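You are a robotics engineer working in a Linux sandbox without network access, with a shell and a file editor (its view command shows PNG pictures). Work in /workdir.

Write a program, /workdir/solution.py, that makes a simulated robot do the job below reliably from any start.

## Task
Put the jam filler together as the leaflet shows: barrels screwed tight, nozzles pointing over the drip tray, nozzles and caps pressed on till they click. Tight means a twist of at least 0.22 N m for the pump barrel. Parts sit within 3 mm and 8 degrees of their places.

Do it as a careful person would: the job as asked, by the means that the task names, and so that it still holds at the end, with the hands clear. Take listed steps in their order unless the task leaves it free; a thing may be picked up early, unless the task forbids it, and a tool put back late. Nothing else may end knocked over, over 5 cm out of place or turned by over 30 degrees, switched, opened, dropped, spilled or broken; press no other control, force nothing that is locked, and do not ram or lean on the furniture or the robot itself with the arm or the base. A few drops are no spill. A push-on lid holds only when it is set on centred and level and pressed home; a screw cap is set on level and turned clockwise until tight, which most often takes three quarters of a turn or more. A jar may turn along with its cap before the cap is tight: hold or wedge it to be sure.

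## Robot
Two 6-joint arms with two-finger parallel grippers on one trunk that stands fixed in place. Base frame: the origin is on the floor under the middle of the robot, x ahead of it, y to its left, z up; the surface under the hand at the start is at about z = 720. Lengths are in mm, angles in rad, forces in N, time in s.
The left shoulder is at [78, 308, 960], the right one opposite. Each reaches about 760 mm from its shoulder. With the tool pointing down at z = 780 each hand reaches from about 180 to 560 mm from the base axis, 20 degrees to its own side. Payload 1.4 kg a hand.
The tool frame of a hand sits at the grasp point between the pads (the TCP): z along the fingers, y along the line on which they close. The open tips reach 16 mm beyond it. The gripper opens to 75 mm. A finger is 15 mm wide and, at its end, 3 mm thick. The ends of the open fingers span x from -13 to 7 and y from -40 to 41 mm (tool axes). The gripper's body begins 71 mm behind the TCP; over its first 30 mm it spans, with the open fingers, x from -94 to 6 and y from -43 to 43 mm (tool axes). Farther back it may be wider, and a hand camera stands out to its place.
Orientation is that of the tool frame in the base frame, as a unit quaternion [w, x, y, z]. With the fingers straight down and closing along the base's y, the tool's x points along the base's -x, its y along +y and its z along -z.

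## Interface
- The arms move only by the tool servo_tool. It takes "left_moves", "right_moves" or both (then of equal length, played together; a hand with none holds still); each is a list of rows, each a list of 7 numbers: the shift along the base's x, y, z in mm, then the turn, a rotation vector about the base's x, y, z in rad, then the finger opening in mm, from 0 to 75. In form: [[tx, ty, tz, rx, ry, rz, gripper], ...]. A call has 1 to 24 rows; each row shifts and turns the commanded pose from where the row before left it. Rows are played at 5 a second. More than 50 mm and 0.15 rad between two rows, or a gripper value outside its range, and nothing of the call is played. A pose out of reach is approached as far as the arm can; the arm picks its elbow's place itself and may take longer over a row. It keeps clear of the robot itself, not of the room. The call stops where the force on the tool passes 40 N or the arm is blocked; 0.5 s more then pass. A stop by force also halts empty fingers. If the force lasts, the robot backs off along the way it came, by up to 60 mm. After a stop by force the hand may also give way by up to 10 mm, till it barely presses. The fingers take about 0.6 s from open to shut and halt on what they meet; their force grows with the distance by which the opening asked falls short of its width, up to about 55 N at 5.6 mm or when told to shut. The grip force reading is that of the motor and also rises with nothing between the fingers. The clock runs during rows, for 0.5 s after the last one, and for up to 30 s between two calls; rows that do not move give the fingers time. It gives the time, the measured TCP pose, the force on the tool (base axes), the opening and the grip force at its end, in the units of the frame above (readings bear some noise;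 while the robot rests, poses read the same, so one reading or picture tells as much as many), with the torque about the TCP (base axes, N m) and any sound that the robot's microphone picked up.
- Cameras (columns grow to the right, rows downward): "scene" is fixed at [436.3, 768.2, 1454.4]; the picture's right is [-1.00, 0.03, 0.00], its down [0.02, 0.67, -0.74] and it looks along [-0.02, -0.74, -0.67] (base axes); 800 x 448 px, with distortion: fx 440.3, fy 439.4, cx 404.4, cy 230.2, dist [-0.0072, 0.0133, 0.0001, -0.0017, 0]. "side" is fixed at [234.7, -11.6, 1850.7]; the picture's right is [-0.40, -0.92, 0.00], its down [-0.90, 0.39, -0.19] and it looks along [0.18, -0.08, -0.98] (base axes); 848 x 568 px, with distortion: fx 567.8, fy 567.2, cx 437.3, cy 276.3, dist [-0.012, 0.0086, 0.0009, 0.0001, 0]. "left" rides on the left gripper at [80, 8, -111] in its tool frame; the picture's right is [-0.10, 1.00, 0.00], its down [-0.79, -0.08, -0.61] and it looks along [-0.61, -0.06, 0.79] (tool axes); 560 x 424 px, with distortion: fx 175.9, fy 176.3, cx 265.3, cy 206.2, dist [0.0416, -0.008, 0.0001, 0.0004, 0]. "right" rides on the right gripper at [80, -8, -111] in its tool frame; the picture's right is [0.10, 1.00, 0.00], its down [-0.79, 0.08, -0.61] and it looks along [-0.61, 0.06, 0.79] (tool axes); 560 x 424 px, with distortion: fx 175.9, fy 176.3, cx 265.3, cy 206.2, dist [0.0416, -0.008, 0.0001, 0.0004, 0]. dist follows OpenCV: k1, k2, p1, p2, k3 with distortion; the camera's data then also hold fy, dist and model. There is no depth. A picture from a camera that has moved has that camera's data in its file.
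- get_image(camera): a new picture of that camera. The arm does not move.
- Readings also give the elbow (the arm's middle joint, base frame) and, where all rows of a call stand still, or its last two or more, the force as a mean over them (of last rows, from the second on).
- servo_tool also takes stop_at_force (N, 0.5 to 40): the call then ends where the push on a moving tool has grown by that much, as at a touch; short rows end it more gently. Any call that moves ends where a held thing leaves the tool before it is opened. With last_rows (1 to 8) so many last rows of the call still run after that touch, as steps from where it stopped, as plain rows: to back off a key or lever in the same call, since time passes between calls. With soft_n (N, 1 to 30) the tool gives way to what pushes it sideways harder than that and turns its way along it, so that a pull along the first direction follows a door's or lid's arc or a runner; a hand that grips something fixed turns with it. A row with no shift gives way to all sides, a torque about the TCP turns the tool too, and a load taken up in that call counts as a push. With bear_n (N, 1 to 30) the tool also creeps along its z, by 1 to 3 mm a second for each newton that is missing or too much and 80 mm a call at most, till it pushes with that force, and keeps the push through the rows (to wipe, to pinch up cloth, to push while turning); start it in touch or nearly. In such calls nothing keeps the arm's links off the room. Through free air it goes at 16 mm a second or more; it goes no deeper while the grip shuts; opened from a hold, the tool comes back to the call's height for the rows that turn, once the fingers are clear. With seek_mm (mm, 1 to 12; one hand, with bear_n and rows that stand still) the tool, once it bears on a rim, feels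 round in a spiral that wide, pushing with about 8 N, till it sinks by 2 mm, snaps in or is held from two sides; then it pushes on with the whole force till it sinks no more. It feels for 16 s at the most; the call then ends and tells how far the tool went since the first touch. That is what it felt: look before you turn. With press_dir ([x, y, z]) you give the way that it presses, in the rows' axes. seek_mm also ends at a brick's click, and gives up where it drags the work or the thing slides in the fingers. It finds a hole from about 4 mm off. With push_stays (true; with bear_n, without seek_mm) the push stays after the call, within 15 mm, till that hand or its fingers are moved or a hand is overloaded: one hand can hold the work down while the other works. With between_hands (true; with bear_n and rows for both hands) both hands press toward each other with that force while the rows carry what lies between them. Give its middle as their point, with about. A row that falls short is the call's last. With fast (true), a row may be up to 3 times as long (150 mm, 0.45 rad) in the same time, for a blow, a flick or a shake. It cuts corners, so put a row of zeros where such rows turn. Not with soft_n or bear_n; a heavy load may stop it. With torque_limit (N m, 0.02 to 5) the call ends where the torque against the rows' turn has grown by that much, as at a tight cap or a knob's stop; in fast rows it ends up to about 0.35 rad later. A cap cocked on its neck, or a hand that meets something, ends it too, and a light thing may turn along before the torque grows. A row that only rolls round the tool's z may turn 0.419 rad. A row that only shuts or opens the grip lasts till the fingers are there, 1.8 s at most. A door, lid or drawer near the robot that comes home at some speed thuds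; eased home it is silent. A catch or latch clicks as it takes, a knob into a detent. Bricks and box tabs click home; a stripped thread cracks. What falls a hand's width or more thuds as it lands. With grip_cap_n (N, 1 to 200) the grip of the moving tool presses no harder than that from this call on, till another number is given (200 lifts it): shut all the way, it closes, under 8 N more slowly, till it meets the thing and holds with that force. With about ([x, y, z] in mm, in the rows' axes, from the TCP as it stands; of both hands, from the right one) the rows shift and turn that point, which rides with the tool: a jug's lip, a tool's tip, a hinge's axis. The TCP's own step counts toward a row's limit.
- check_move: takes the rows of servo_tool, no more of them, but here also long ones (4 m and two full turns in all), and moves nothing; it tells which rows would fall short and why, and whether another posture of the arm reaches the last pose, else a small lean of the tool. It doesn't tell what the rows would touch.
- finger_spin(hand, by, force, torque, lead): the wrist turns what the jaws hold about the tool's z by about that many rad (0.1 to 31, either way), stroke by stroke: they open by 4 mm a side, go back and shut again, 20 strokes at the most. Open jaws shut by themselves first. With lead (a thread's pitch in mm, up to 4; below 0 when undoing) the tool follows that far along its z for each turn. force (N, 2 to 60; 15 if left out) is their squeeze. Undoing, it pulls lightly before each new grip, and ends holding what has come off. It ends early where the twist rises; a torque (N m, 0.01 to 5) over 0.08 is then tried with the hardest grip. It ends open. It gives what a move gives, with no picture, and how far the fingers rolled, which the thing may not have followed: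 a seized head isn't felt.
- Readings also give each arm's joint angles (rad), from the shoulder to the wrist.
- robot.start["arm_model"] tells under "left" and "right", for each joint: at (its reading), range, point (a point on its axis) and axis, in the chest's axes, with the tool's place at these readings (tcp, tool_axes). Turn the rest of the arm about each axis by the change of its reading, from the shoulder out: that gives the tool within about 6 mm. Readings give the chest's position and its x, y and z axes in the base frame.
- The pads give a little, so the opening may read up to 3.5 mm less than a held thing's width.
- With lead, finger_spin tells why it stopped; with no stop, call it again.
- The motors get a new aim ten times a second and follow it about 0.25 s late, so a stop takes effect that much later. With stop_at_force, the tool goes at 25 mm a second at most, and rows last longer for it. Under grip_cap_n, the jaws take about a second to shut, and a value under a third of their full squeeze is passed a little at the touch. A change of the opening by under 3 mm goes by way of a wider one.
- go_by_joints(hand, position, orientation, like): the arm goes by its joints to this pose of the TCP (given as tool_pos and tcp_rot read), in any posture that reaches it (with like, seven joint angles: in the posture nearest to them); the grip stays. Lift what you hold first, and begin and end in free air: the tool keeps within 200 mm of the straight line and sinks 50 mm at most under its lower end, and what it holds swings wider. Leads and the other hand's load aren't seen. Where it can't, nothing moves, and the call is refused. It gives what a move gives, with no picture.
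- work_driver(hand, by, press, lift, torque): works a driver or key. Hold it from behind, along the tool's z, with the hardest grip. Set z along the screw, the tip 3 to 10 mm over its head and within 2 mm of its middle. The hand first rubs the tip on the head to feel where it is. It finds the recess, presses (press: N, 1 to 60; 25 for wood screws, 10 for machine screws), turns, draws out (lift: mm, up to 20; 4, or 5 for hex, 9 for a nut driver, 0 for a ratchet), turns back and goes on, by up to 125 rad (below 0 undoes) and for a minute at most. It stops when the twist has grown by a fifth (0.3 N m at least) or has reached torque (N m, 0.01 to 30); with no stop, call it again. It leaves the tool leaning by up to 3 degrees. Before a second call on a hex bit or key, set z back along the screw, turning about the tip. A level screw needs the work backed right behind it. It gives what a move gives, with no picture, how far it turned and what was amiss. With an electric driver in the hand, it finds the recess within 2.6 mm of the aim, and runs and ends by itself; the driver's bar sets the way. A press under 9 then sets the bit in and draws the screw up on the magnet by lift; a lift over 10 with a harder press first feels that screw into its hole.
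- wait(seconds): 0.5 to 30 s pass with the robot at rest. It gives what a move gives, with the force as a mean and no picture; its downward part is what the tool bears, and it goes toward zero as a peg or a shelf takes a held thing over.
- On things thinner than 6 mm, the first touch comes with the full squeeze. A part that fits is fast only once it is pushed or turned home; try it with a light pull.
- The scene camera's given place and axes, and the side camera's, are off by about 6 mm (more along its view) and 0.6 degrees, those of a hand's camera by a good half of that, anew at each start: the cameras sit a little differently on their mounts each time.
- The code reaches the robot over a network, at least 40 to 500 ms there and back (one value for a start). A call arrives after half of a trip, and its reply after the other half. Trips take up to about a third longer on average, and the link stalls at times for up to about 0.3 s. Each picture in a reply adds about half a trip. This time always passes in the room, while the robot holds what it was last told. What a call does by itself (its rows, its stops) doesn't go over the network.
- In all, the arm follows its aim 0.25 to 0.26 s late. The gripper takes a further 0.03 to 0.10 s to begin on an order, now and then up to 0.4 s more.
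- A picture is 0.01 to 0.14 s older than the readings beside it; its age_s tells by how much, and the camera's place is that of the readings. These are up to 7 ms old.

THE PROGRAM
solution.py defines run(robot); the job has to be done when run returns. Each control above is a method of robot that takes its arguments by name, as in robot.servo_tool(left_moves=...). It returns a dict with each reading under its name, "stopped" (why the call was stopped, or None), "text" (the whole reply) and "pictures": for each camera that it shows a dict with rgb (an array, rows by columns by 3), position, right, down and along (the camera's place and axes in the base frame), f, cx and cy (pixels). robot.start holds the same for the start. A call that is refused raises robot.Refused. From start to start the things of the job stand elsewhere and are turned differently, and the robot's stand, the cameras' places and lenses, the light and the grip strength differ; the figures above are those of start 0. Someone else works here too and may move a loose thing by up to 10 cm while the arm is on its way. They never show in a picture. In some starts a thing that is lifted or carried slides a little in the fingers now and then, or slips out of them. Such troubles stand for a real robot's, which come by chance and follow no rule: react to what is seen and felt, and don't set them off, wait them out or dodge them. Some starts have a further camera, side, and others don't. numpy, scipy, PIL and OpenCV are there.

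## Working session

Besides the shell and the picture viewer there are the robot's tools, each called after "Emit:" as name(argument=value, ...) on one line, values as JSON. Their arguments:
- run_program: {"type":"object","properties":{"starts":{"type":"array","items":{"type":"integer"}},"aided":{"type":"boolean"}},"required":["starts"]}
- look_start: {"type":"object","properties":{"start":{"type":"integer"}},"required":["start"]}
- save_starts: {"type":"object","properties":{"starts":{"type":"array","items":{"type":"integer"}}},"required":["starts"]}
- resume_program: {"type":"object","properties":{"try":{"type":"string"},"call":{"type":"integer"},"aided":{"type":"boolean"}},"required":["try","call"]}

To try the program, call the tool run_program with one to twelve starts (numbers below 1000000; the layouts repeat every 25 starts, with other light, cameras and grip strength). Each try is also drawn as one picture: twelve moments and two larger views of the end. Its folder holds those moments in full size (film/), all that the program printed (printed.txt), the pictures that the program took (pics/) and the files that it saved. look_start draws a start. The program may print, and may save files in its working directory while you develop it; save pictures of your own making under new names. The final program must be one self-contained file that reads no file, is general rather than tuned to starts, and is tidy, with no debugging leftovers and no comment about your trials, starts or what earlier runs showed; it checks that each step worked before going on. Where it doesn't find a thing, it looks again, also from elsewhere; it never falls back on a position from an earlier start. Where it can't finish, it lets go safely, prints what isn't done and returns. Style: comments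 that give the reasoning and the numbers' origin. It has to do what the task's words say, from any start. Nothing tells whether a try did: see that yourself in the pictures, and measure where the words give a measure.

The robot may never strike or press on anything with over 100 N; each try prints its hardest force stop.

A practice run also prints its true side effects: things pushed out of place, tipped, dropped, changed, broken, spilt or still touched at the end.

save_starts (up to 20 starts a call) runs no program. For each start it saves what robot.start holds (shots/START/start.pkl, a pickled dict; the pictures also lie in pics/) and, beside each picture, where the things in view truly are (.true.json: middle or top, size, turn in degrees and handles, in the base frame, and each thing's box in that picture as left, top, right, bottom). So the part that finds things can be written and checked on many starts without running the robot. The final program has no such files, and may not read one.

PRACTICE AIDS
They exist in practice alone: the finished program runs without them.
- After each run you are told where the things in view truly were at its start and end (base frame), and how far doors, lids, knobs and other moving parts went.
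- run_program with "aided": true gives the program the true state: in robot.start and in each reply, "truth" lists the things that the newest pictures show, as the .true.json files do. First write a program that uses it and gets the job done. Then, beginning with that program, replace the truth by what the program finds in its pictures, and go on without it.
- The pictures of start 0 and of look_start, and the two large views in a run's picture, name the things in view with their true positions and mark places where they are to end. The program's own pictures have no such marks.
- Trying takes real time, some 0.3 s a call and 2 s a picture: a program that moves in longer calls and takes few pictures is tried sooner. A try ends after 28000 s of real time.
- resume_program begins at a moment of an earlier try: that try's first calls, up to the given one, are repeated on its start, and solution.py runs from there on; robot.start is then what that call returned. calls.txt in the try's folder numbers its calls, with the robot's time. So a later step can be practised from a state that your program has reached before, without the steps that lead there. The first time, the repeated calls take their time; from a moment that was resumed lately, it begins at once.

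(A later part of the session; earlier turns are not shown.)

```bash
cd /workdir; cat src/m6_arms.py src/m7_sight.py
```

```text
from m5_plan import *  #DEV


# --------------------------------------------------------------------------
# Driving the robot
# --------------------------------------------------------------------------

class Trouble(Exception):
    """A step didn't work out."""


TRIM = np.array([7.0] * 3 + [0.05] * 3)       # twice the most that friction keeps the tool from its command


class Arms:
    """Moves the hands to true poses, and keeps the world model up with what the robot reads and sees."""

    def __init__(self, robot):
        self.robot, self.world = robot, World()
        self.reading = {}
        self.note(robot.start)
        self.command = dict(self.reading)       # rows count from the commanded pose, so it is kept track of
        self.adrift = set()                     # the hands whose commanded pose is only guessed
        self.opening = dict.fromkeys(HANDS, 75.0)
        for hand in HANDS:
            self.world.mount[hand] = inv(self.reading[hand]) @ camera_pose(robot.start["pictures"][hand])

    def note(self, reply):
        self.reply = reply
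        for hand in HANDS:
            self.reading[hand] = pose = shift(reply[hand + "_tool_pos"])
            pose[:3, :3] = Rotation.from_quat(np.roll(reply[hand + "_tcp_rot"], -1)).as_matrix()
            self.world.read(hand, pose)
            self.world.width[hand] = reply[hand + "_width"]
        return reply

    def load(self, hand):
        return next((t for t in self.world.things if t.holder == hand), None)

    def play(self, hand, poses, opening=None, **options):
        """Play commanded poses, one a row. Returns why that was stopped, or None."""
        self.opening[hand] = self.opening[hand] if opening is None else float(opening)
        fine = [self.command[hand]]
        for pose in poses:
            start, step = fine[-1], between(fine[-1], pose)
            count = int(max(norm(step[:3]) / 49, norm(step[3:]) / 0.149)) + 1       # the longest row allowed
            fine += [stepped(start, step * (i + 1) / count) for i in range(count)]
        for i in range(1, len(fine), 24):
            way = np.array([self.command[hand], *fine[i:i + 24]])
            width = self.world.width[hand]
            before = self.reading[hand], self.reply["time_s"], hand in self.adrift  #DEV
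            rows = [[*step, self.opening[hand]] for step in between(way[:-1], way[1:]).round(5).tolist()]
            self.note(self.robot.servo_tool(**{hand + "_moves": rows}, **options))
            self.command[hand] = way[-1]
            self.robot.moved(hand, way, before, self.reading[hand], self.reply, options)  #DEV
            if self.reply["stopped"] or "bear_n" in options or "out of reach" in self.reply["text"]:
                self.command[hand] = self.reading[hand]
                self.adrift.add(hand)
            load = self.load(hand)
            if load and not self.opening[hand] and (
                    self.world.width[hand] < width / 2 or "left the tool" in (self.reply["stopped"] or "")):
                self.world.forget(load)
                raise Trouble(f"the {load.kind} slipped out of the fingers")
            if self.reply["stopped"]:
                return self.reply["stopped"]

    def follow(self, hand, corners, pace=35.0, **options):
        """Go through joint angles by rows of pace mm at most, easing into each corner since the arm lags."""
        poses, q = [], inverse(hand, self.command[hand])[0]
        for goal in corners:
            fine = forward(hand, np.linspace(q, goal, 21))
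            steps = between(fine[:-1], fine[1:])
            size = 20 * max(norm(steps[:, :3]).max() / pace, norm(steps[:, 3:]).max() / 0.13)
            if size > 0.01 or goal is corners[-1]:
                count = int(size) + 1
                shares = np.r_[np.arange(1, count), count - 0.3, count] / count
                poses += list(forward(hand, q + shares[:, None] * (goal - q)))
            q = goal
        return self.play(hand, poses, **options)

    def line(self, hand, pose, pace=20.0, **options):
        """Go straight to a true pose. Returns why that was stopped, or None."""
        q, room = self.world.joints_for(hand, pose)
        if room < -0.12:
            raise Trouble(f"the {hand} hand can't reach there")
        start, goal = self.command[hand], forward(hand, q)
        step = between(start, goal)
        count = int(max(norm(step[:3]) / pace, norm(step[3:]) / 0.1)) + 1
        return self.play(hand, [stepped(start, step * (i + 1) / count) for i in range(count)], **options)

    def home_in(self, hand, pose, points, tolerance, trim=np.zeros(6)):
        """Bring these points of the tool to where the pose has them. Friction leaves the joints 2 to 4 mm
        short, so the command goes beyond the pose by a trim, which is returned. Adding more than half of
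        the miss each time makes the joints hunt."""
        for _ in range(8):
            self.go(hand, stepped(pose, trim), pace=6)
            now = self.world.tool(hand)
            miss = apply(pose, points) - apply(now, points)
            if norm(miss * (1, 1, 0.5)).max() < tolerance:
                break
            spin = 0.45 * between(now, pose)[3:]
            lever = pose[:3, :3] @ np.mean(points, 0)
            trim = np.clip(trim + np.r_[0.45 * miss.mean(0) - np.cross(spin, lever), spin], -TRIM, TRIM)
        self.robot.log("    home", _ + 1, miss.round(1).tolist(), trim[:3])  #DEV
        return trim

    def go(self, hand, pose, **options):
        """Go straight to a true pose, where nothing should stop the hand."""
        stopped = self.line(hand, pose, **options)
        if stopped:
            raise Trouble(f"the {hand} hand was stopped: {stopped}")

    def rise(self, hand, height, **options):
        """Go straight up, and back toward the shoulder where the arm is too short for that."""
        pose = shift(0, 0, height) @ self.world.tool(hand)
        self.go(hand, self.world.pose_at(hand, within_reach(self.world, hand, pose, 0.02)), **options)
        self.anchor(hand)

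    def stay(self, hand, rows=1, **options):
        return self.play(hand, [self.command[hand]] * rows, **options)

    def anchor(self, hand):
        """Make the commanded pose known again; go_by_joints alone takes an absolute one. Free air only."""
        if hand in self.adrift:
            pose = self.command[hand]
            self.note(self.robot.go_by_joints(
                hand=hand, position=pose[:3, 3].tolist(),
                orientation=np.roll(Rotation.from_matrix(pose[:3, :3]).as_quat(), 1).tolist(),
                like=np.insert(inverse(hand, pose)[0], 2, 0).tolist()))
            self.adrift.discard(hand)

    def travel(self, hand, pose, opening=None):
        """Go to a true pose over everything that stands about, with the other arm out of the way."""
        self.park(other_hand(hand))
        self.cross(hand, pose, opening)

    def cross(self, hand, pose, opening=None):
        load = self.load(hand)
        wide = self.world.width[hand] if load else max(self.opening[hand], opening or 0)
        corners = route(self.world, hand, pose, wide, load)
        stopped = self.follow(hand, list(corners[1:]), opening=opening)
        if stopped:
            raise Trouble(f"the {hand} hand was stopped on its way: {stopped}")
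        self.anchor(hand)

    def park(self, hand):
        if norm((self.world.tool(hand) - park_pose(hand))[:3, 3]) > 60:
            self.cross(hand, park_pose(hand))

    def picture(self, camera):
        return self.world.new_view(camera, self.robot.get_image(camera=camera)["pictures"][camera])
from m6_arms import *  #DEV


# --------------------------------------------------------------------------
# Keeping track of things
# --------------------------------------------------------------------------

# What the leaflet lists, with base and rack; the most telling first, since known things hide and rule out others.
COUNT = {"base": 1, "lid": 1, "follower": 1, "rack": 1, "ring": 2, "piston": 2, "valve": 2,
         "bar": 1, "tray": 1, "cap": 2, "barrel": 2, "hopper": 1, "nozzle": 2}
LANDMARKS = list(COUNT)[:7]                     # these show well enough in the scene camera alone
FIXTURES = ("base", "rack")
WORKPLACE = (380.0, 680.0, -250.0, 300.0)       # where both arms could work on the base

# Tool poses (x, y, z, heading, tilt) from which a hand's camera overlooks the near and the far part of the table.
VANTAGES = {"left": ((340, 330, 960, 0, -0.1), (440, 400, 925, 0.35, 0.15), (610, 340, 920, 0, 0.5),
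                     (590, 110, 920, -0.35, 0.55), (430, 110, 925, -0.3, 0.15)),
            "right": ((340, -280, 960, 0, -0.1), (430, -110, 935, 0.35, 0.15), (590, -120, 930, 0.3, 0.55),
                      (430, -340, 930, -0.3, 0.1))}
STANDING = np.array([1, 1, 0.3, 0.003, 0.003, 0.02])    # how well the pose of a thing on the table is known


def agreement(seen, things):
    """The share of their outline that was found, and how much was due."""
    due, share = np.array([seen.get(t, (0, 0)) for t in things]).T
    return due @ share / (due.sum() + 1e-6), due.sum()


class Sight:
    def __init__(self, arms):
        self.arms, self.world = arms, arms.world
        self.base = None
        self.seen = {}  #DEV

    def tell(self, part):  #DEV
        return "part %.0f/%.2f filler %.2f/%.0f L%d" % (*self.seen.get(part, (0, 0)), *agreement(self.seen, self.family(self.base)), self.world.level)  #DEV

    def known(self, kind):
        return [t for t in self.world.things if t.kind == kind]

    def missing(self):
        return [kind for kind in COUNT if len(self.known(kind)) < COUNT[kind]]

    def family(self, fixture):
        return [t for t in self.world.things if fixture in (t, t.holder)]

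    def loose(self):
        return [t for t in self.world.things if t.kind in COUNT and t.kind not in FIXTURES
                and not t.fitted and t.holder not in HANDS]

    # ---- the whole table

    def search(self, views, kinds, least, spread):
        """Look for the missing things of these kinds, and enter those that score more than least."""
        world = self.world
        for kind in kinds:
            wanted = COUNT[kind] - len(self.known(kind))
            area = WORKPLACE if kind == "base" else REACHABLE
            for score, pose in candidates(world, views, kind, area, wanted) if wanted else ():
                thing = Thing(kind, pose)
                if kind in self.missing() and not overlaps(world, thing): self.arms.robot.log(f"   find {kind} {score:.2f}", pose[:2, 3], self.arms.robot.true(kind, pose))  #DEV
                if score > least and kind in self.missing() and not overlaps(world, thing):
                    world.put(thing, None, pose, STANDING * (spread, spread, 1, 1, 1, 2))
                    if kind == "rack":
                        for name, at in [("hopper", (0, 0, 8))] + [("nozzle", (*at, 10)) for at in NOZZLE_HOLDERS]:
                            world.put(Thing(name, None), thing, shift(at), [0.7, 0.7, 0.5, 0.01, 0.01, 0.03])
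                    for view in views:
                        world.fit(view, self.family(thing))

    def trace(self, views, fixture):
        """Base and rack stand loose too. Find one anew, with all that it carries, if it isn't where it was."""
        world, family = self.world, self.family(fixture)
        here = edge_scores(world, views, fixture)[0]
        self.arms.robot.log(f"   trace {fixture.kind} {here:.2f}")  #DEV
        if here < 0.45:
            world.things = [t for t in world.things if t not in family]
            rough = by_edges(world, views, fixture.kind, around(fixture.pose, 120), 4,
                             yaw_of(fixture.pose) + np.radians(range(-15, 16, 3)))
            world.things += family
            old, best = fixture.pose, (here + 0.05, fixture.pose)
            for pose, _ in rough:
                fixture.pose = pose
                best = max(best, refine(world, views, fixture, 9), key=lambda b: b[0])
            fixture.pose = best[1]
            self.arms.robot.log(f"   traced {fixture.kind} {best[0]:.2f}", between(old, best[1]))  #DEV
            if fixture.pose is not old:
                world.put(fixture, None, fixture.pose, STANDING * (3, 3, 1, 1, 1, 1))
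                for view in views:
                    world.fit(view, family)

    def revise(self, views):
        """Forget what the views don't show where it was, and look for what is missing."""
        for fixture in self.known("base") + self.known("rack"):
            self.trace(views, fixture)
        for thing in self.loose():
            due = sum(self.world.edges(view, [thing]).weight.sum() for view in views)
            score = edge_scores(self.world, views, thing)[0] * (due + 6) / (due + 1e-6)
            if score < 0.42: self.arms.robot.log(f"   weak {thing.kind} {due:.0f}/{score:.2f}", self.arms.robot.true(thing.kind, self.world.pose(thing)))  #DEV
            if due > 8 and score < 0.33:
                self.world.forget(thing)
        self.search(views, COUNT, 0.4, 5)

    def vantages(self, near):
        poses = [(hand, shift(v[:3]) @ tool(*v[3:])) for hand in HANDS for v in VANTAGES[hand]]
        if near is not None:
            poses.sort(key=lambda p: norm(p[1][:2, 3] + (20, 0) - near[:2]))
            poses = sorted(poses[:3], key=lambda p: p[0]) + sorted(poses[3:], key=lambda p: p[0])
        return poses

    def survey(self, near=None):
        """Look the table over, with the scene camera and then from each vantage. If the trouble was near some
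        point, the three nearest come first and may do."""
        arms, world = self.arms, self.world
        for hand in HANDS:
            arms.park(hand)
        views = [arms.picture("scene")]
        try:
            if self.base:
                world.take_in(views[0])
            else:
                self.search(views, LANDMARKS, 0.3, 25)
            for i, (hand, pose) in enumerate(self.vantages(near)):
                arms.travel(hand, overhead(world, hand, pose, arms.load(hand)))
                view = arms.picture(hand)
                if arms.load(hand):
                    self.reseat(view, arms.load(hand))
                if world.take_in(view, anew=True) or self.base:
                    world.keep_view(view)
                    views.append(view)
                self.arms.robot.log("   vantage", hand, pose[:3, 3], world.level, views[-1] is view)  #DEV
                if near is not None and i == 2:
                    self.revise(views)
                    if not self.missing():
                        return
            self.revise(views)
        finally:
            for view in views:
                world.drop_slot(view)
        if not self.base and self.known("base"):
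            self.base = self.known("base")[0]
            world.things.append(Thing("room", self.base.pose))

    # ---- close by

    def look(self, camera):
        """Take a picture in. Returns it, and for each thing how much outline is due and the share found."""
        world, view = self.world, self.arms.picture(camera)
        held = view.hand and self.arms.load(camera)
        if held:
            self.reseat(view, held)
        seen = world.take_in(view)
        if seen is None: self.arms.robot.log("   no match", camera)  #DEV
        if seen is None:
            seen = world.fit(view, [held]) if held else {}
        if view.slot is not None:
            world.drop_slot(view)
        self.seen = seen  #DEV
        for t in self.loose():  #DEV
            if seen.get(t, (0, 1))[0] > 10 and seen[t][1] < 0.25: self.arms.robot.log("   gone?", camera, t.kind, "%.0f/%.2f" % seen[t], self.arms.robot.true(t.kind, world.pose(t)))  #DEV
        return view, seen

    def reseat(self, view, part):
        """Find a held part anew if it has slid in the fingers: along the pads, or about the line they close on."""
        world, old = self.world, part.pose
        steps = np.arange(-8, 9) * 1.5
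        slides = grid(steps, steps).reshape(-1, 3)[:, (0, 2, 1)]
        offsets = slides @ world.tool(part.holder)[:3, :3].T
        best = edge_scores(world, [view], part)[0] + 0.08, old
        first = best[0] - 0.08  #DEV
        for pitch in np.radians(range(-24, 25, 6)):
            part.pose = shift(FINGERTIPS) @ turn(1, pitch) @ shift(-FINGERTIPS) @ old
            score = edge_scores(world, [view], part, offsets) - 0.003 * norm(slides) - 0.1 * abs(pitch)
            best = max(best, (score.max(), shift(slides[score.argmax()]) @ part.pose), key=lambda b: b[0])
        part.pose = best[1]
        if part.pose is not old:
            self.arms.robot.log(f"   SLID {part.kind} {first:.2f}>{best[0]:.2f}", between(old, part.pose) * (1, 1, 1, 57, 57, 57), self.arms.robot.true(part.kind, world.pose(part)))  #DEV
            world.doubt(part, [2, 0.4, 2, 0.01, 0.06, 0.01], FINGERTIPS)

    def touched(self, held=None):
        """After a touch the base, which stands loose, may have slid, and so may a part in the fingers."""
        self.world.doubt(self.base, [0.7, 0.7, 0, 0, 0, 0.005])
        if held:
            self.world.doubt(held, [0.7, 0.2, 0.7, 0.01, 0.03, 0.01], FINGERTIPS)

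    def confirm(self, hand, part):
        """Make sure that a loose part is where the hand is about to take it."""
        world = self.world
        world.doubt(part, STANDING * (1, 1, 0, 0, 0, 0.5))
        view, seen = self.look(hand)
        if agreement(seen, [part])[0] < 0.5:
            score, pose = refine(world, [view], part, 15)
            self.arms.robot.log("  LOW", part.kind, self.tell(part), f"refined {score:.2f}", between(world.pose(part), pose)[:2], self.arms.robot.true(part.kind, pose))  #DEV
            if score < 0.38:
                world.forget(part)
                raise Trouble(f"the {part.kind} isn't where it was")
            world.put(part, None, pose, STANDING * (3, 3, 1, 1, 1, 2))
            world.fit(view, [part])

    def check_hold(self, hand, part):
        """See how the part sits in the fingers. Returns what was seen."""
        self.world.doubt(part, [0.2, 0.05, 0.2, 0.002, 0.01, 0.002], FINGERTIPS)
        seen = self.look(hand)[1]
        if agreement(seen, [part])[0] < 0.5: self.arms.robot.log("  LOW held", part.kind, self.tell(part), self.arms.robot.true(part.kind, self.world.pose(part)))  #DEV
        return seen

    def check_filler(self, seen):
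        """Make sure that the filler is where it is thought to be."""
        if agreement(seen, self.family(self.base))[0] < 0.35:
            raise Trouble("the filler isn't where it was")
```

```bash
cd /workdir; cat src/m8_job.py; cat dev/rig.py dev/replay.py dev/calls.py dev/t8.py
```

```text
from m7_sight import *  #DEV


# --------------------------------------------------------------------------
# The job
# --------------------------------------------------------------------------

# A step of the leaflet: the part, its place on the base, and the heights of its foot over the table
# when it sits, when it first meets what it goes into, and when it is let go.
Step = namedtuple("Step", "kind at seat entry free")
STEPS = ([Step("tray", (-89.0, 0.0), 11, 17, 12)]
         + [Step("nozzle", at, 46, 59, 46) for at in NOZZLE_SOCKETS]
         + [Step("valve", at, 44.5, 66, 57) for at in NECKS]     # lower down the fingers would wedge in the neck
         + [Step("ring", at, 44.5, 66, 46.5) for at in NECKS]
         + [Step("barrel", at, 52.5, 66, 61.5) for at in NECKS]
         + [Step("piston", at, 66.5, 122.5, 69) for at in NECKS]
         + [Step("bar", (0.0, 0.0), 141.3, 164.5, 142)]
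         + [Step("cap", at, 149.5, 164.5, 149.5) for at in NECKS]
         + [Step("hopper", HOPPER_SOCKET, 44.5, 64, 46), Step("follower", HOPPER_SOCKET, 90.5, 162.5, 98),
            Step("lid", HOPPER_SOCKET, 155.5, 162.5, 155.5)])
CLICKS = ("nozzle", "cap")
ROD_TIP = (0.0, 0.0, 98.0)
DOWNWARD = [0, 0, -1]
FULL_GRIP = 200


class Job:
    def __init__(self, robot):
        self.arms = Arms(robot)
        self.world, self.sight = self.arms.world, Sight(self.arms)
        self.fitted = {}            # step: the part that sits there
        self.plan = self.origin = None      # for the part in hand: how it is held, and where it stood

    # ---- where things belong

    def seated(self, kind, at=None):
        return [part for step, part in self.fitted.items() if step.kind == kind and at in (None, step.at)]

    def place(self, step, height):
        """The part's pose in the base's frame with its foot at this height. Pistons and hopper have play,
        so what goes onto them is aimed at them as they stand."""
        if step.kind in ("bar", "cap"):
            tips = [apply(p.pose, ROD_TIP) for p in self.seated("piston", step.at if step.kind == "cap" else None)]
            along = tips[0] - tips[-1]
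            return shift(*np.mean(tips, 0)[:2], height) @ turn(2, np.arctan2(along[1], along[0]))
        if step.kind in ("follower", "lid"):
            hopper = self.seated("hopper")[0].pose
            return shift(*apply(hopper, (0, 0, height - hopper[2, 3]))[:2], height)
        return shift(*step.at, height) @ turn(2, np.pi / 2 if step.kind == "tray" else 0)

    def goal(self, step, height):
        return self.world.pose(self.sight.base) @ self.place(step, height)

    def on_base(self, part):
        return inv(self.world.pose(self.sight.base)) @ self.world.pose(part)

    def report(self, tag, step, part):  #DEV
        T = self.on_base(part); d = between(self.place(step, T[2, 3]), T); r = self.arms.reply; h = part.holder  #DEV
        self.arms.robot.log(f"  {tag} t{r['time_s']:.0f} off{d[:2]} z{T[2, 3]:.1f} lean{np.degrees(T[:2, 2])}" + ("" if part.kind in ROUND else f" yaw{np.degrees(wrap(2 * d[5]) / 2):.1f}"), self.sight.tell(part), f"F{r[h + '_ft_force']} w{r[h + '_width']}" if h in HANDS else "", r.get("heard", ""), "|", self.arms.robot.true(part.kind, self.world.pose(part)))  #DEV

    # ---- taking up

    def take(self, part, plan):
        arms, world, hand, grip = self.arms, self.world, plan.hand, plan.grip

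        def above(height):
            return shift(0, 0, height) @ world.pose(part) @ plan.take @ grip.pose

        arms.travel(hand, above(50), grip.opening)
        self.sight.confirm(hand, part)
        arms.go(hand, above(16))
        self.sight.confirm(hand, part)
        arms.home_in(hand, above(0), [FINGERTIPS], 1.6)
        arms.stay(hand, opening=0, grip_cap_n=FULL_GRIP)
        # The pads give, so the opening reads up to 3.5 mm less than the part's width.
        if not max(grip.width - 4, 0.8) < world.width[hand] < grip.width + 3:
            self.let_go(hand, part, grip.opening)
            raise Trouble(f"the {part.kind} wasn't gripped as meant")
        # The pads have centred the part and turned it parallel to themselves; the rest of its pose is as it was.
        self.origin = world.pose(part)
        meant, found = inv(grip.pose), inv(world.tool(hand)) @ world.pose(part) @ plan.take
        held = apply(grip.pose, FINGERTIPS)
        pivot = apply(found, held) * (1, 0, 1)
        pose = turn(1, between(meant, found)[4]) @ meant
        world.put(part, hand, shift(pivot - apply(pose, held)) @ pose, np.zeros(6))
        world.doubt(part, [1, 0.4, 1, 0.02, 0.03, 0.02], pivot)
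        arms.rise(hand, 45)
        self.sight.check_hold(hand, part)

    def let_go(self, hand, part, opening):
        self.arms.stay(hand, opening=min(opening, 75))
        if part.holder == hand:
            self.world.hand_over(part, None)
        self.arms.rise(hand, 45)

    # ---- setting in

    def bring(self, step, part, hand, grip):
        """Carry the part over its place. Returns which of its twins is to be set in."""
        held = Grip(inv(part.pose), *grip[1:])
        site = Site(self.world, hand, part, self.goal(step, step.free), self.headroom(step), [held])
        cost, twin = site.best(0, grip.release)
        if not np.isfinite(cost):
            raise Trouble(f"the {part.kind} can't be set in as it is held")
        self.arms.travel(hand, self.goal(step, step.entry + 22) @ twin @ inv(part.pose))
        self.sight.check_filler(self.sight.check_hold(hand, part))
        self.report("brought", step, part)  #DEV
        return twin

    @staticmethod
    def headroom(step):
        return max(step.entry + 22 - step.free, 35)

    def enter(self, step, part, hand, twin):
        """Get the part past the rim. All fits have about a millimetre of play, so the aim has to be better
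        than that. If it catches, feel round for the hole; failing that, back off and aim anew.
        Returns the command's trim."""
        arms, world = self.arms, self.world

        def aim(height):
            return self.goal(step, height) @ twin @ inv(part.pose)

        def sunk():
            return step.entry - self.on_base(part)[2, 3]

        ends = [(-60.0, 0, 0), (60.0, 0, 0)] if step.kind == "bar" else [(0.0, 0, 0)]
        deep = min(8, step.entry - step.free + 3)
        for _ in range(4):
            arms.go(hand, aim(step.entry + 8), pace=8)
            arms.anchor(hand)
            self.sight.check_filler(self.sight.check_hold(hand, part))
            trim = arms.home_in(hand, aim(step.entry + 3.5), apply(part.pose, ends), 1.5)
            self.sight.check_hold(hand, part)
            self.report("by hand", step, part)  #DEV
            if step.entry > 100:
                self.sight.look("scene")        # from the side, which shows what the hand's camera can't: distance
                self.report("by scene", step, part)  #DEV
            trim = arms.home_in(hand, aim(step.entry + 2.5), apply(part.pose, ends), 0.7, trim)
            self.report("aimed", step, part)  #DEV
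            arms.go(hand, stepped(aim(step.entry - deep), trim), pace=3)
            self.report("pushed", step, part)  #DEV
            heard = arms.reply.get("heard", "")
            # A rim that holds the part up bends the arm, which the motors read as 2 mm of way.
            if sunk() < 3.5:
                arms.stay(hand, 3, bear_n=4, seek_mm=4, press_dir=DOWNWARD)
                heard += arms.reply.get("heard", "")
                trim = np.zeros(6)
                self.report("sought", step, part)  #DEV
            self.sight.touched(part)
            if sunk() > 3.5 or "snap" in heard:
                return trim, heard
            for piston in self.seated("piston") if step.kind in ("bar", "cap") else ():
                world.doubt(piston, [0.5, 0.5, 0, 0.01, 0.01, 0])
        raise Trouble(f"the {part.kind} doesn't go in")

    def press(self, step, part, hand):
        """Press the part down till it clicks."""
        for force in (14, 20, 28):
            self.arms.stay(hand, 8, bear_n=force, press_dir=DOWNWARD)
            self.report(f"pressed {force}", step, part)  #DEV
            if "snap" in self.arms.reply.get("heard", ""):
                return
        raise Trouble(f"the {part.kind} doesn't click")

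    def set_in(self, step, part, hand, grip):
        arms, world = self.arms, self.world
        twin = self.bring(step, part, hand, grip)
        trim, heard = self.enter(step, part, hand, twin)
        if step.kind in CLICKS:
            if "snap" not in heard:
                self.press(step, part, hand)
        elif self.on_base(part)[2, 3] > step.free + 1:
            arms.line(hand, stepped(self.goal(step, step.free - 1) @ twin @ inv(part.pose), trim), pace=5, stop_at_force=9)
            self.report("lowered", step, part)  #DEV
        # The hand is to rest where it is, or it would spring aside as it opens.
        arms.line(hand, world.tool(hand))
        if step.kind == "barrel":
            self.sight.check_hold(hand, part)
            self.report("on neck", step, part)  #DEV
            self.screw(step, part, hand, grip)
        else:
            arms.stay(hand, opening=grip.release)
        world.put(part, self.sight.base, self.place(step, step.seat) @ twin, [1, 1, 1.5, 0.02, 0.02, 0.03])
        self.fitted[step], part.fitted = part, True
        self.sight.touched()
        arms.rise(hand, 40)
        self.sight.look(hand)
        self.report("left", step, part)  #DEV

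    # ---- screwing

    def stroke_plan(self, step, part, hand):
        """The grip with which this hand can turn the barrel farthest in one stroke, and the headings
        at which the stroke begins and ends."""
        ways, best = grips("barrel"), (-np.inf, None, 0, 0)
        site = Site(self.world, hand, part, self.goal(step, step.seat), 12, ways)
        headings = wrap(yaw_of(twins("barrel")))
        order = np.argsort(headings)
        for i, grip in enumerate(ways):
            free = site.costs[i] < 2.4
            if free.any():
                free[free] = clearance(self.world, hand, site.poses[0, i, free], site.q[0, i, free], grip.opening, part) > 3
                for run in np.split(order, np.flatnonzero(~free[order])):
                    run = headings[run[free[run]]]
                    if len(run) > 3:
                        middle, half = (run[0] + run[-1]) / 2, min((run[-1] - run[0]) / 2, 1.2)
                        best = max(best, (2 * half - abs(grip.tilt), grip, middle + half, middle - half), key=lambda b: b[0])
        if best[1] is None:
            raise Trouble("no room to turn the barrel")
        return best[1:]

    def screw(self, step, part, hand, held):
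        """Turn the barrel down, stroke by stroke. The arms reach it only leaning, so the whole hand swings
        round its axis. It is tight when the twist stops two strokes running."""
        arms, world = self.arms, self.world
        grip, first, last = self.stroke_plan(step, part, hand)

        def at(heading):
            # 2 mm deeper in the pads than for carrying, lest its corners wedge it out at their edge
            return self.goal(step, part.pose[2, 3]) @ turn(2, heading) @ shift(2, 0, 0) @ grip.pose

        def heading():
            return yaw_of(inv(self.goal(step, 0)) @ world.tool(hand) @ inv(grip.pose))

        def swing(to, **options):
            angles = np.linspace(heading(), to, int(abs(to - heading()) / 0.12) + 2)[1:]
            return arms.play(hand, [forward(hand, world.joints_for(hand, at(a))[0]) for a in angles], **options)

        arms.stay(hand, opening=held.opening)
        world.put(part, self.sight.base, self.place(step, step.free), [0.3, 0.3, 1, 0.005, 0.005, 0])
        stops = 0
        for _ in range(int(30 / (first - last)) + 4):       # the thread has three turns; allow for half as much again
            arms.go(hand, at(heading()))
            if swing(first):
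                raise Trouble("the hand was stopped beside the barrel")
            arms.anchor(hand)
            world.doubt(part, [0, 0, 1.2, 0, 0, 0])
            self.sight.touched()
            self.sight.look(hand)
            arms.go(hand, at(first))
            # The pads slip at about 0.4 N m under 22 N, which spares the thread and doesn't turn the base along.
            arms.stay(hand, 3, opening=0, grip_cap_n=22)
            stopped = swing(last, torque_limit=0.26)
            self.report(f"stroke {np.degrees(first - heading()):.0f} M{arms.reply[hand + '_torque'][2]} {(stopped or '')[30:70]}", step, part)  #DEV
            arms.stay(hand, opening=grip.opening)
            stops = stops + 1 if stopped and part.pose[2, 3] < step.seat + 2.5 else 0
            if stops == 2:
                return
        raise Trouble("the barrel doesn't get tight")

    # ---- the whole

    def fit_part(self, step):
        arms, world = self.arms, self.world
        if self.plan is None or not arms.load(self.plan.hand):
            loose = [t for t in self.sight.loose() if t.kind == step.kind]
            if not loose:
                raise Trouble(f"the {step.kind} isn't to be seen")
            plans = [(best_plan(world, t, world.pose(t), self.goal(step, step.free), self.headroom(step)), t) for t in loose]
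            plan, part = min(plans, key=lambda p: p[0].cost)
            if not plan.hand:
                raise Trouble(f"there is no way to get the {step.kind} to its place")
            self.plan = plan
            self.arms.robot.log(f"### {STEPS.index(step)} {step.kind} {plan.hand} tilt {np.degrees(plan.grip.tilt):.0f} cost {plan.cost:.1f} at", world.pose(part)[:3, 3])  #DEV
            self.take(part, plan)
        self.set_in(step, arms.load(self.plan.hand), self.plan.hand, self.plan.grip)

    def recover(self):
        """Get the hand clear, and see how things stand now."""
        arms, near = self.arms, None
        if self.plan:
            hand = self.plan.hand
            near = self.world.tool(hand)[:3, 3]
            if not arms.load(hand) and not arms.opening[hand]:
                arms.stay(hand, opening=self.plan.grip.release)
            arms.rise(hand, 40)
        self.sight.survey(near)

    def run(self):
        self.sight.survey()
        for step in STEPS:
            self.arms.robot.checkpoint(self, f"{STEPS.index(step)}")  #DEV
            for attempt in range(4):
                try:
                    if attempt:
                        self.recover()
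                    self.fit_part(step)
                except Trouble as trouble:
                    self.arms.robot.trouble(trouble, step.kind)  #DEV
                    print(trouble)
                if step in self.fitted:
                    break
            else:
                return
        for hand in HANDS:
            self.arms.park(hand)
"""dev helpers for running on the robot: call log, checkpoints, truth"""
from util import *
from m8_job import *
import os,json
class Tap:
    def __init__(s,robot,n0=0):
        s.r=robot; s.start=robot.start; s.Refused=robot.Refused; s.n=n0; s.f=open('calls.pkl','wb'); s.truth=robot.start.get('truth'); s.t=open('log.txt','w',buffering=1)
        pickle.dump(('start',{},s.slim(robot.start)),s.f)
    def slim(s,r):
        r=dict(r); r['pictures']={c:{k:v for k,v in p.items() if k!='rgb'} for c,p in r.get('pictures',{}).items()}; return r
    def __getattr__(s,name):
        def call(**k):
            r=getattr(s.r,name)(**k); s.n+=1; pickle.dump((name,k,s.slim(r)),s.f); s.f.flush()
            if r.get('truth'):
                s.truth=r['truth']
            if r.get('stopped') and 'torque grew' not in r['stopped']: s.log('   stop',r['stopped'][:90])
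            if r.get('heard','snap')!='snap': s.log('   heard',r['heard'])
            return r
        return call
    def moved(s,h,way,before,read,r,opt):
        with open('moves.pkl','ab') as f: pickle.dump((s.n,h,way,before,read,r['time_s'],r[h+'_ft_force'],r['stopped'],opt,r[h+'_width']),f)
    def checkpoint(s,job,name,**extra):
        A=job.arms; A.robot=None; A.__dict__.pop('view',None); rp=A.reply; A.reply=s.slim(rp); A.world.__dict__.pop('last',None)
        pickle.dump((job,s.n,extra),open(f'cp_{name}.pkl','wb')); A.robot=s; A.reply=rp; s.log('== cp',name)
    def true(s,kind,T):
        mid=apply(T,SHAPES[kind].ball[0]); C=[t for t in s.truth or [] if NAME[t['name']]==kind and norm(np.array(t['centre'])-mid)<30]
        if not C: return ''
        t=min(C,key=lambda t:norm(np.array(t['centre'])-mid)); return f"d{(np.array(t['centre'])-mid)[:2]} z{t['foot_top_z'][0]-720:.0f} tilt{t['tilt']}"
    def trouble(s,t,kind):
        s.log('TROUBLE',t,[(x['centre'],x['foot_top_z'],x['tilt']) for x in s.truth or [] if NAME[x['name']]==kind])
    def log(s,*a): print(s.n,*a,file=s.t)
def sounds(r):
    import re
    return [l[:110].replace('the commanded pose is now the measured one','').replace('tool went since the first touch','went') for l in r['text'].split('\n') if not re.match(r'(time_s|left|right|chest|truth|stopped)',l) and l.strip()]
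def restore(robot,path):
    job,n,extra=pickle.load(open(path,'rb')); job.arms.robot=Tap(robot,n)
    for t in job.world.things: t.shape=SHAPES[t.kind]
    return job,extra
LOOSE=[8,8,.3,.003,.003,.08]
def truth_init(A):
    w=A.world; R=A.robot
    for h in HANDS: A.follow(h,[inverse(h,shift(0,0,0)@park_pose(h))[0]])
    V=[]; tr={}
    for t in R.start['truth']: tr[t['name'],tuple(t['centre'])]=t
    for c in ('scene','side'):
        if c in R.start['pictures']:
            V.append(A.picture(c))
            for t in R.truth: tr[t['name'],tuple(t['centre'])]=t
    T=candidates(w,V,'base',(400,650,-200,250),1)[0][1]; b=np.round((T[:2,3]-(15,0))/50)*50+(15,0)
    base=w.put(Thing('base',None),None,on_table(*b),[4,4,.3,.002,.002,.02]); w.things.append(Thing('room',np.eye(4),base))
    tp=true_poses(tr.values()); noz=[T for k,T in tp if k=='nozzle']; hop=[T for k,T in tp if k=='hopper']
    Rk=on_table(*hop[0][:2,3],yaw_of(noz[0])); w.put(Thing('rack',None),None,Rk,[2,2,.3,.002,.002,.02])
    tp=[x for x in tp if x[0]!='nozzle']+[('nozzle',Rk@shift(*a,10)) for a in NOZZLE_HOLDERS]
    for k,T in tp: w.put(Thing(k,None),None,T,[1,1,.3,.003,.003,.02])
    for v in V:
        w.fit(v,spreads=(8,5,3,2,1.3,.9)); w.drop_slot(v)
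    for h,p,hd,tl in (('left',(340,330,960),0,-.1),('left',(440,400,925),.35,.15),('left',(450,130,920),-.3,.2),('left',None,0,0),('right',(340,-280,960),0,-.1),('right',(430,-110,935),.35,.15),('right',(420,-340,930),-.3,.1)):
        if p is None: A.park(h); continue
        A.follow(h,[inverse(h,shift(p)@tool(hd,tl))[0]]); s=A.look(h); R.log('survey',h,bool(s))
    return base
def rel_truth(A,kind,near):
    """true pose of the thing of this kind nearest to a point"""
    C=[t for t in A.robot.truth if NAME[t['name']]==kind]
    if not C: return 'not in view'
    t=min(C,key=lambda t:norm(np.array(t['centre'])-near)); return f"c{t['centre']} z{t['foot_top_z']} yaw{t['yaw']} tilt{t['tilt']}"
"""replay a recorded run through the current code, leniently"""
from rig import *
import glob,calls
class End(Exception): pass
def sig(n,k):
    if n!='servo_tool': return n,k.get('camera')
    h='left' if 'left_moves' in k else 'right'
    return n,h,round(k[h+'_moves'][-1][6])==0,tuple(sorted(a for a in k if a in('bear_n','seek_mm','torque_limit','grip_cap_n')))
class Replay:
    Refused=End
    def __init__(s,run,n):
        s.dir=glob.glob(f'/workdir/runs/{run}*')[0]; s.L=calls.load(run); s.i=n
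        pics=sorted((p for p in glob.glob(s.dir+'/pics/*.png') if not p.split('/')[-1].startswith('000')),key=lambda p:int(p.split('/')[-1].split('_')[0]))
        s.pic=dict(zip([i for i,l in enumerate(s.L) if l[0]=='get_image'],pics)); s.start=s.L[0][2]; s.last=s.L[n][2]; s.tap=None
    def __getattr__(s,name):
        def call(**k):
            want=sig(name,k); plain=lambda g:g[0]=='go_by_joints' or g[0]=='servo_tool' and not g[3]
            j=s.i+1
            while j<len(s.L) and sig(*s.L[j][:2])!=want and (plain(sig(*s.L[j][:2])) or s.L[j][1].get('camera')=='scene') and not plain(want): j+=1
            if j>=len(s.L): raise End('end')
            if sig(*s.L[j][:2])!=want:
                if plain(want): s.tap.n=s.i-1; return dict(s.last,stopped=None)
                raise End(f'diverged at {s.i}: {want}')
            if name=='get_image' and j>s.i+1: s.job.arms.note(next(s.L[m][2] for m in range(j-1,0,-1) if s.L[m][0]!='get_image'))
            s.i=j; s.tap.n=j-1; r=s.L[j][2]
            if name=='get_image':
                c=k['camera']; return dict(r,pictures={c:dict(r['pictures'][c],rgb=cv2.imread(s.pic[j])[:,:,::-1])})
            s.last=r; return r
        return call
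def setup(run,step,out='/tmp/rp'):
    d=glob.glob(f'/workdir/runs/{run}*')[0]; os.makedirs(out,exist_ok=True); os.chdir(out)
    job,n,_=pickle.load(open(f'{d}/cp_{step}.pkl','rb')); R=Replay(run,n); R.job=job; job.arms.robot=R.tap=Tap(R,n); R.tap.truth=R.last.get('truth')
    for t in job.world.things: t.shape=SHAPES[t.kind]
    job.fitted={STEPS[i]:p for i,p in enumerate(job.fitted.values())}
    return job,R
import pickle,sys,glob,numpy as np
def load(run):
    f=open(glob.glob(f'/workdir/runs/{run}*')[0]+'/calls.pkl','rb'); L=[]
    try:
        while 1: L.append(pickle.load(f))
    except Exception: pass
    return L
if __name__=='__main__':
    L=load(sys.argv[1])
    for i in range(int(sys.argv[2]),int(sys.argv[3]) if len(sys.argv)>3 else (0 if int(sys.argv[2])<0 else len(L))):
        n,k,r=L[i]; h='left' if 'left_moves' in k or k.get('hand')=='left' else 'right'
        if n=='get_image': print(i,n,k['camera']); continue
        m=np.array(k.get(h+'_moves',[[0]*7]))
        print(i,n[:5],h[0],len(m),m[:,:6].sum(0).round(1),m[-1,6],{a:b for a,b in k.items() if 'moves' not in a and n=='servo_tool'},'t',r['time_s'],r[h+'_tool_pos'],'F',r[h+'_ft_force'],'M',r[h+'_torque'],'w',r[h+'_width'],r[h+'_grasp_force'],(r['stopped'] or '')[:110],r.get('heard',''))
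from replay import *
run,step=sys.argv[1],int(sys.argv[2]); want=[int(a) for a in sys.argv[3:]]
job,R=setup(run,step); ims=[]; look=Sight.look
def hook(self,c):
    v,s=look(self,c)
    if want and R.i>=want[0]:
        want.pop(0); e,_,_,th=self.world.last; own=[i for i,t in enumerate(th) if t.kind==STEPS[step].kind]
        i=min(own,key=lambda i:norm(self.world.pose(th[i])[:3,3]-v.pose[:3,3])); u=e.uv[e.owner==i].mean(0).astype(int); box=(max(u[0]-70,0),max(u[1]-65,0),u[0]+70,u[1]+65)
        ims.append(overlay(self.world,v,3,box)); ims.append(cv2.resize(np.clip(v.rgb*(135/np.median(v.rgb)),0,255).astype(np.uint8),None,fx=3,fy=3,interpolation=cv2.INTER_CUBIC)[box[1]*3:box[3]*3,box[0]*3:box[2]*3])
    return v,s
Sight.look=hook
try: job.fit_part(STEPS[step])
except (End,Trouble) as e: print(e)
if ims: save('/tmp/a.png',ims[::2]+ims[1::2],len(ims)//2)
```

```bash
cd /workdir/runs; grep -n -A70 "== cp 8" 018_start103/log.txt | cut -c1-210 | head -80
```

```text
128:299 == cp 8
129-299 ### 8 barrel left tilt 35 cost 0.9 at [496.5 259.9 719.5]
130-304     home 1 [[1.3, -0.4, -0.3]] [0. 0. 0.]
131-309   brought t431 off[-3.8  7.9] z88.6 lean[ 0.8 -0.9] part 58/0.74 filler 0.65/231 L0 F[-0.3, -0.6, 0.1] w39.9  | d[3.1 0.6] z88 tilt2
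132-315     home 4 [[0.6, 0.3, 0.4]] [ 2.4 -3.   1.1]
133-316   by hand t436 off[-1.3 -0.9] z68.8 lean[0.3 0.2] part 58/0.73 filler 0.69/208 L0 F[-4.1, 2.7, -2.3] w39.9  | d[3.  0.8] z68 tilt1
134-319     home 3 [[0.2, 0.3, -0.1]] [ 3.1 -2.1  1. ]
135-319   aimed t439 off[-0.2 -0.3] z68.6 lean[0.2 0.1] part 58/0.73 filler 0.69/208 L0 F[-2.4, 1.4, -0.7] w39.9  | d[ 2.8 -0.7] z68 tilt1
136-320   pushed t440 off[-1.3  0.8] z61.4 lean[ 0.2 -0.1] part 58/0.73 filler 0.69/208 L0 F[0.3, 0.0, 5.4] w39.9  | d[4.  0.3] z62 tilt0
137-322   on neck t441 off[-0.2  0. ] z62.5 lean[-0.6  0.8] part 59/0.76 filler 0.64/211 L0 F[-3.3, 2.7, -0.2] w39.9  | d[3.4 0.6] z62 tilt0
138-329   stroke 88 M0.11  t452 off[ 0.1 -0. ] z61.7 lean[ 0.1 -0. ] part 73/0.78 filler 0.73/359 L0   | d[3.2 1.6] z61 tilt0
139-333    no match left
140-336   stroke 88 M0.1  t464 off[ 0.1 -0. ] z61.7 lean[ 0.1 -0. ] part 0/0.00 filler 0.00/0 L1   | d[3.2 1.6] z61 tilt0
141-343   stroke 89 M0.08  t477 off[0.1 0. ] z66.5 lean[ 0.1 -0. ] part 73/0.42 filler 0.64/357 L1   | d[3.3 1.6] z60 tilt0
142-347    no match left
143-350   stroke 87 M0.09  t489 off[0.1 0. ] z66.5 lean[ 0.1 -0. ] part 0/0.00 filler 0.00/0 L1   | d[3.3 1.6] z59 tilt0
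144-354    no match left
145-357   stroke 88 M0.11  t501 off[0.1 0. ] z66.5 lean[ 0.1 -0. ] part 0/0.00 filler 0.00/0 L1   | d[3.3 1.6] z59 tilt0
146-361    no match left
147-364   stroke 88 M0.11  t513 off[0.1 0. ] z66.5 lean[ 0.1 -0. ] part 0/0.00 filler 0.00/0 L1   | d[3.3 1.6] z58 tilt0
148-368    no match left
149-371   stroke 88 M0.08  t525 off[0.1 0. ] z66.5 lean[ 0.1 -0. ] part 0/0.00 filler 0.00/0 L1   | d[3.3 1.6] z57 tilt0
150-375    no match left
151-378   stroke 88 M0.08  t537 off[0.1 0. ] z66.5 lean[ 0.1 -0. ] part 0/0.00 filler 0.00/0 L1   | d[3.3 1.6] z57 tilt0
152-382    no match left
153-385   stroke 88 M0.12  t550 off[0.1 0. ] z66.5 lean[ 0.1 -0. ] part 0/0.00 filler 0.00/0 L1   | d[3.3 1.6] z56 tilt0
154-389    no match left
155-392   stroke 87 M0.36  t562 off[0.1 0. ] z66.5 lean[ 0.1 -0. ] part 0/0.00 filler 0.00/0 L1   | d[3.3 1.6] z56 tilt0
156-396    no match left
157-399   stroke 88 M0.13  t574 off[0.1 0. ] z66.5 lean[ 0.1 -0. ] part 0/0.00 filler 0.00/0 L1   | d[3.3 1.6] z55 tilt0
158-403    no match left
159-406   stroke 88 M0.13  t586 off[0.1 0. ] z66.5 lean[ 0.1 -0. ] part 0/0.00 filler 0.00/0 L1   | d[3.3 1.6] z54 tilt0
160-410    no match left
161-413   stroke 88 M0.05  t598 off[0.1 0. ] z66.5 lean[ 0.1 -0. ] part 0/0.00 filler 0.00/0 L1   | d[3.3 1.6] z54 tilt0
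162-417    no match left
163-420   stroke 88 M0.13  t610 off[0.1 0. ] z66.5 lean[ 0.1 -0. ] part 0/0.00 filler 0.00/0 L1   | d[3.3 1.6] z53 tilt0
164-427   stroke 35 M-0.29 the torque grew by the amount asked; the t621 off[0.1 0. ] z74.0 lean[ 0.1 -0. ] part 74/0.36 filler 0.60/351 L1   | d[3.7 1.2] z53 tilt0
165-435   stroke 20 M0.08 the torque grew by the amount asked; the t630 off[0.1 0. ] z76.7 lean[ 0. -0.] part 72/0.41 filler 0.58/361 L0   | d[3.4 1.5] z53 tilt0
166-440    no match left
167-443   stroke 25 M-0.05 the torque grew by the amount asked; the t640 off[0.1 0. ] z76.7 lean[ 0. -0.] part 0/0.00 filler 0.00/0 L1   | d[3.4 1.5] z53 tilt0
168-448 TROUBLE the left hand can't reach there [([515.0, 59.0, 808.0], [773.0, 843.0], 0), ([515.0, -61.0, 808.0], [773.0, 843.0], 0)]
169-453    vantage left [430. 110. 925.] 0 True
170-456    vantage right [ 430. -110.  935.] 0 True
171-458    vantage right [ 590. -120.  930.] 0 True
172-458    trace base 0.47
173-458    trace rack 0.59
174-458    weak barrel 142/0.22 d[2.3 1.7] z53 tilt0
175-458    find barrel 0.24 [ 512. -131.] 
176-458    find barrel 0.23 [753.5 -96.5] 
177-458    find barrel 0.20 [759.5  59.5] 
178-458    find barrel 0.12 [ 767.  -129.5] 
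179-458    find barrel 0.00 [767.  25.] 
180-458    find barrel 0.00 [818.  52.] 
181-458    find barrel 0.00 [827.  10.] 
182-458    find barrel 0.00 [803.  97.] 
183-458    find barrel 0.00 [770. -14.] 
184-461    vantage left [590. 110. 920.] 0 True
185-463    vantage left [610. 340. 920.] 0 True
186-465    vantage left [340. 330. 960.] 0 True
187-467    vantage left [440. 400. 925.] 0 True
188-470    vantage right [ 340. -280.  960.] 0 True
189-472    vantage right [ 430. -340.  930.] 0 True
190-472    trace base 0.43
191-472    traced base 0.48 [0. 0. 0. 0. 0. 0.]
192-472    trace rack 0.59
193-472    find barrel 0.35 [365. 589.] 
194-472    find barrel 0.30 [264.5 625. ] 
195-472    find barrel 0.23 [342.5 602.5] 
196-472    find barrel 0.16 [761. -71.] 
197-472    find barrel 0.11 [779.  40.] 
198-472    find barrel 0.00 [794. -74.] 
```

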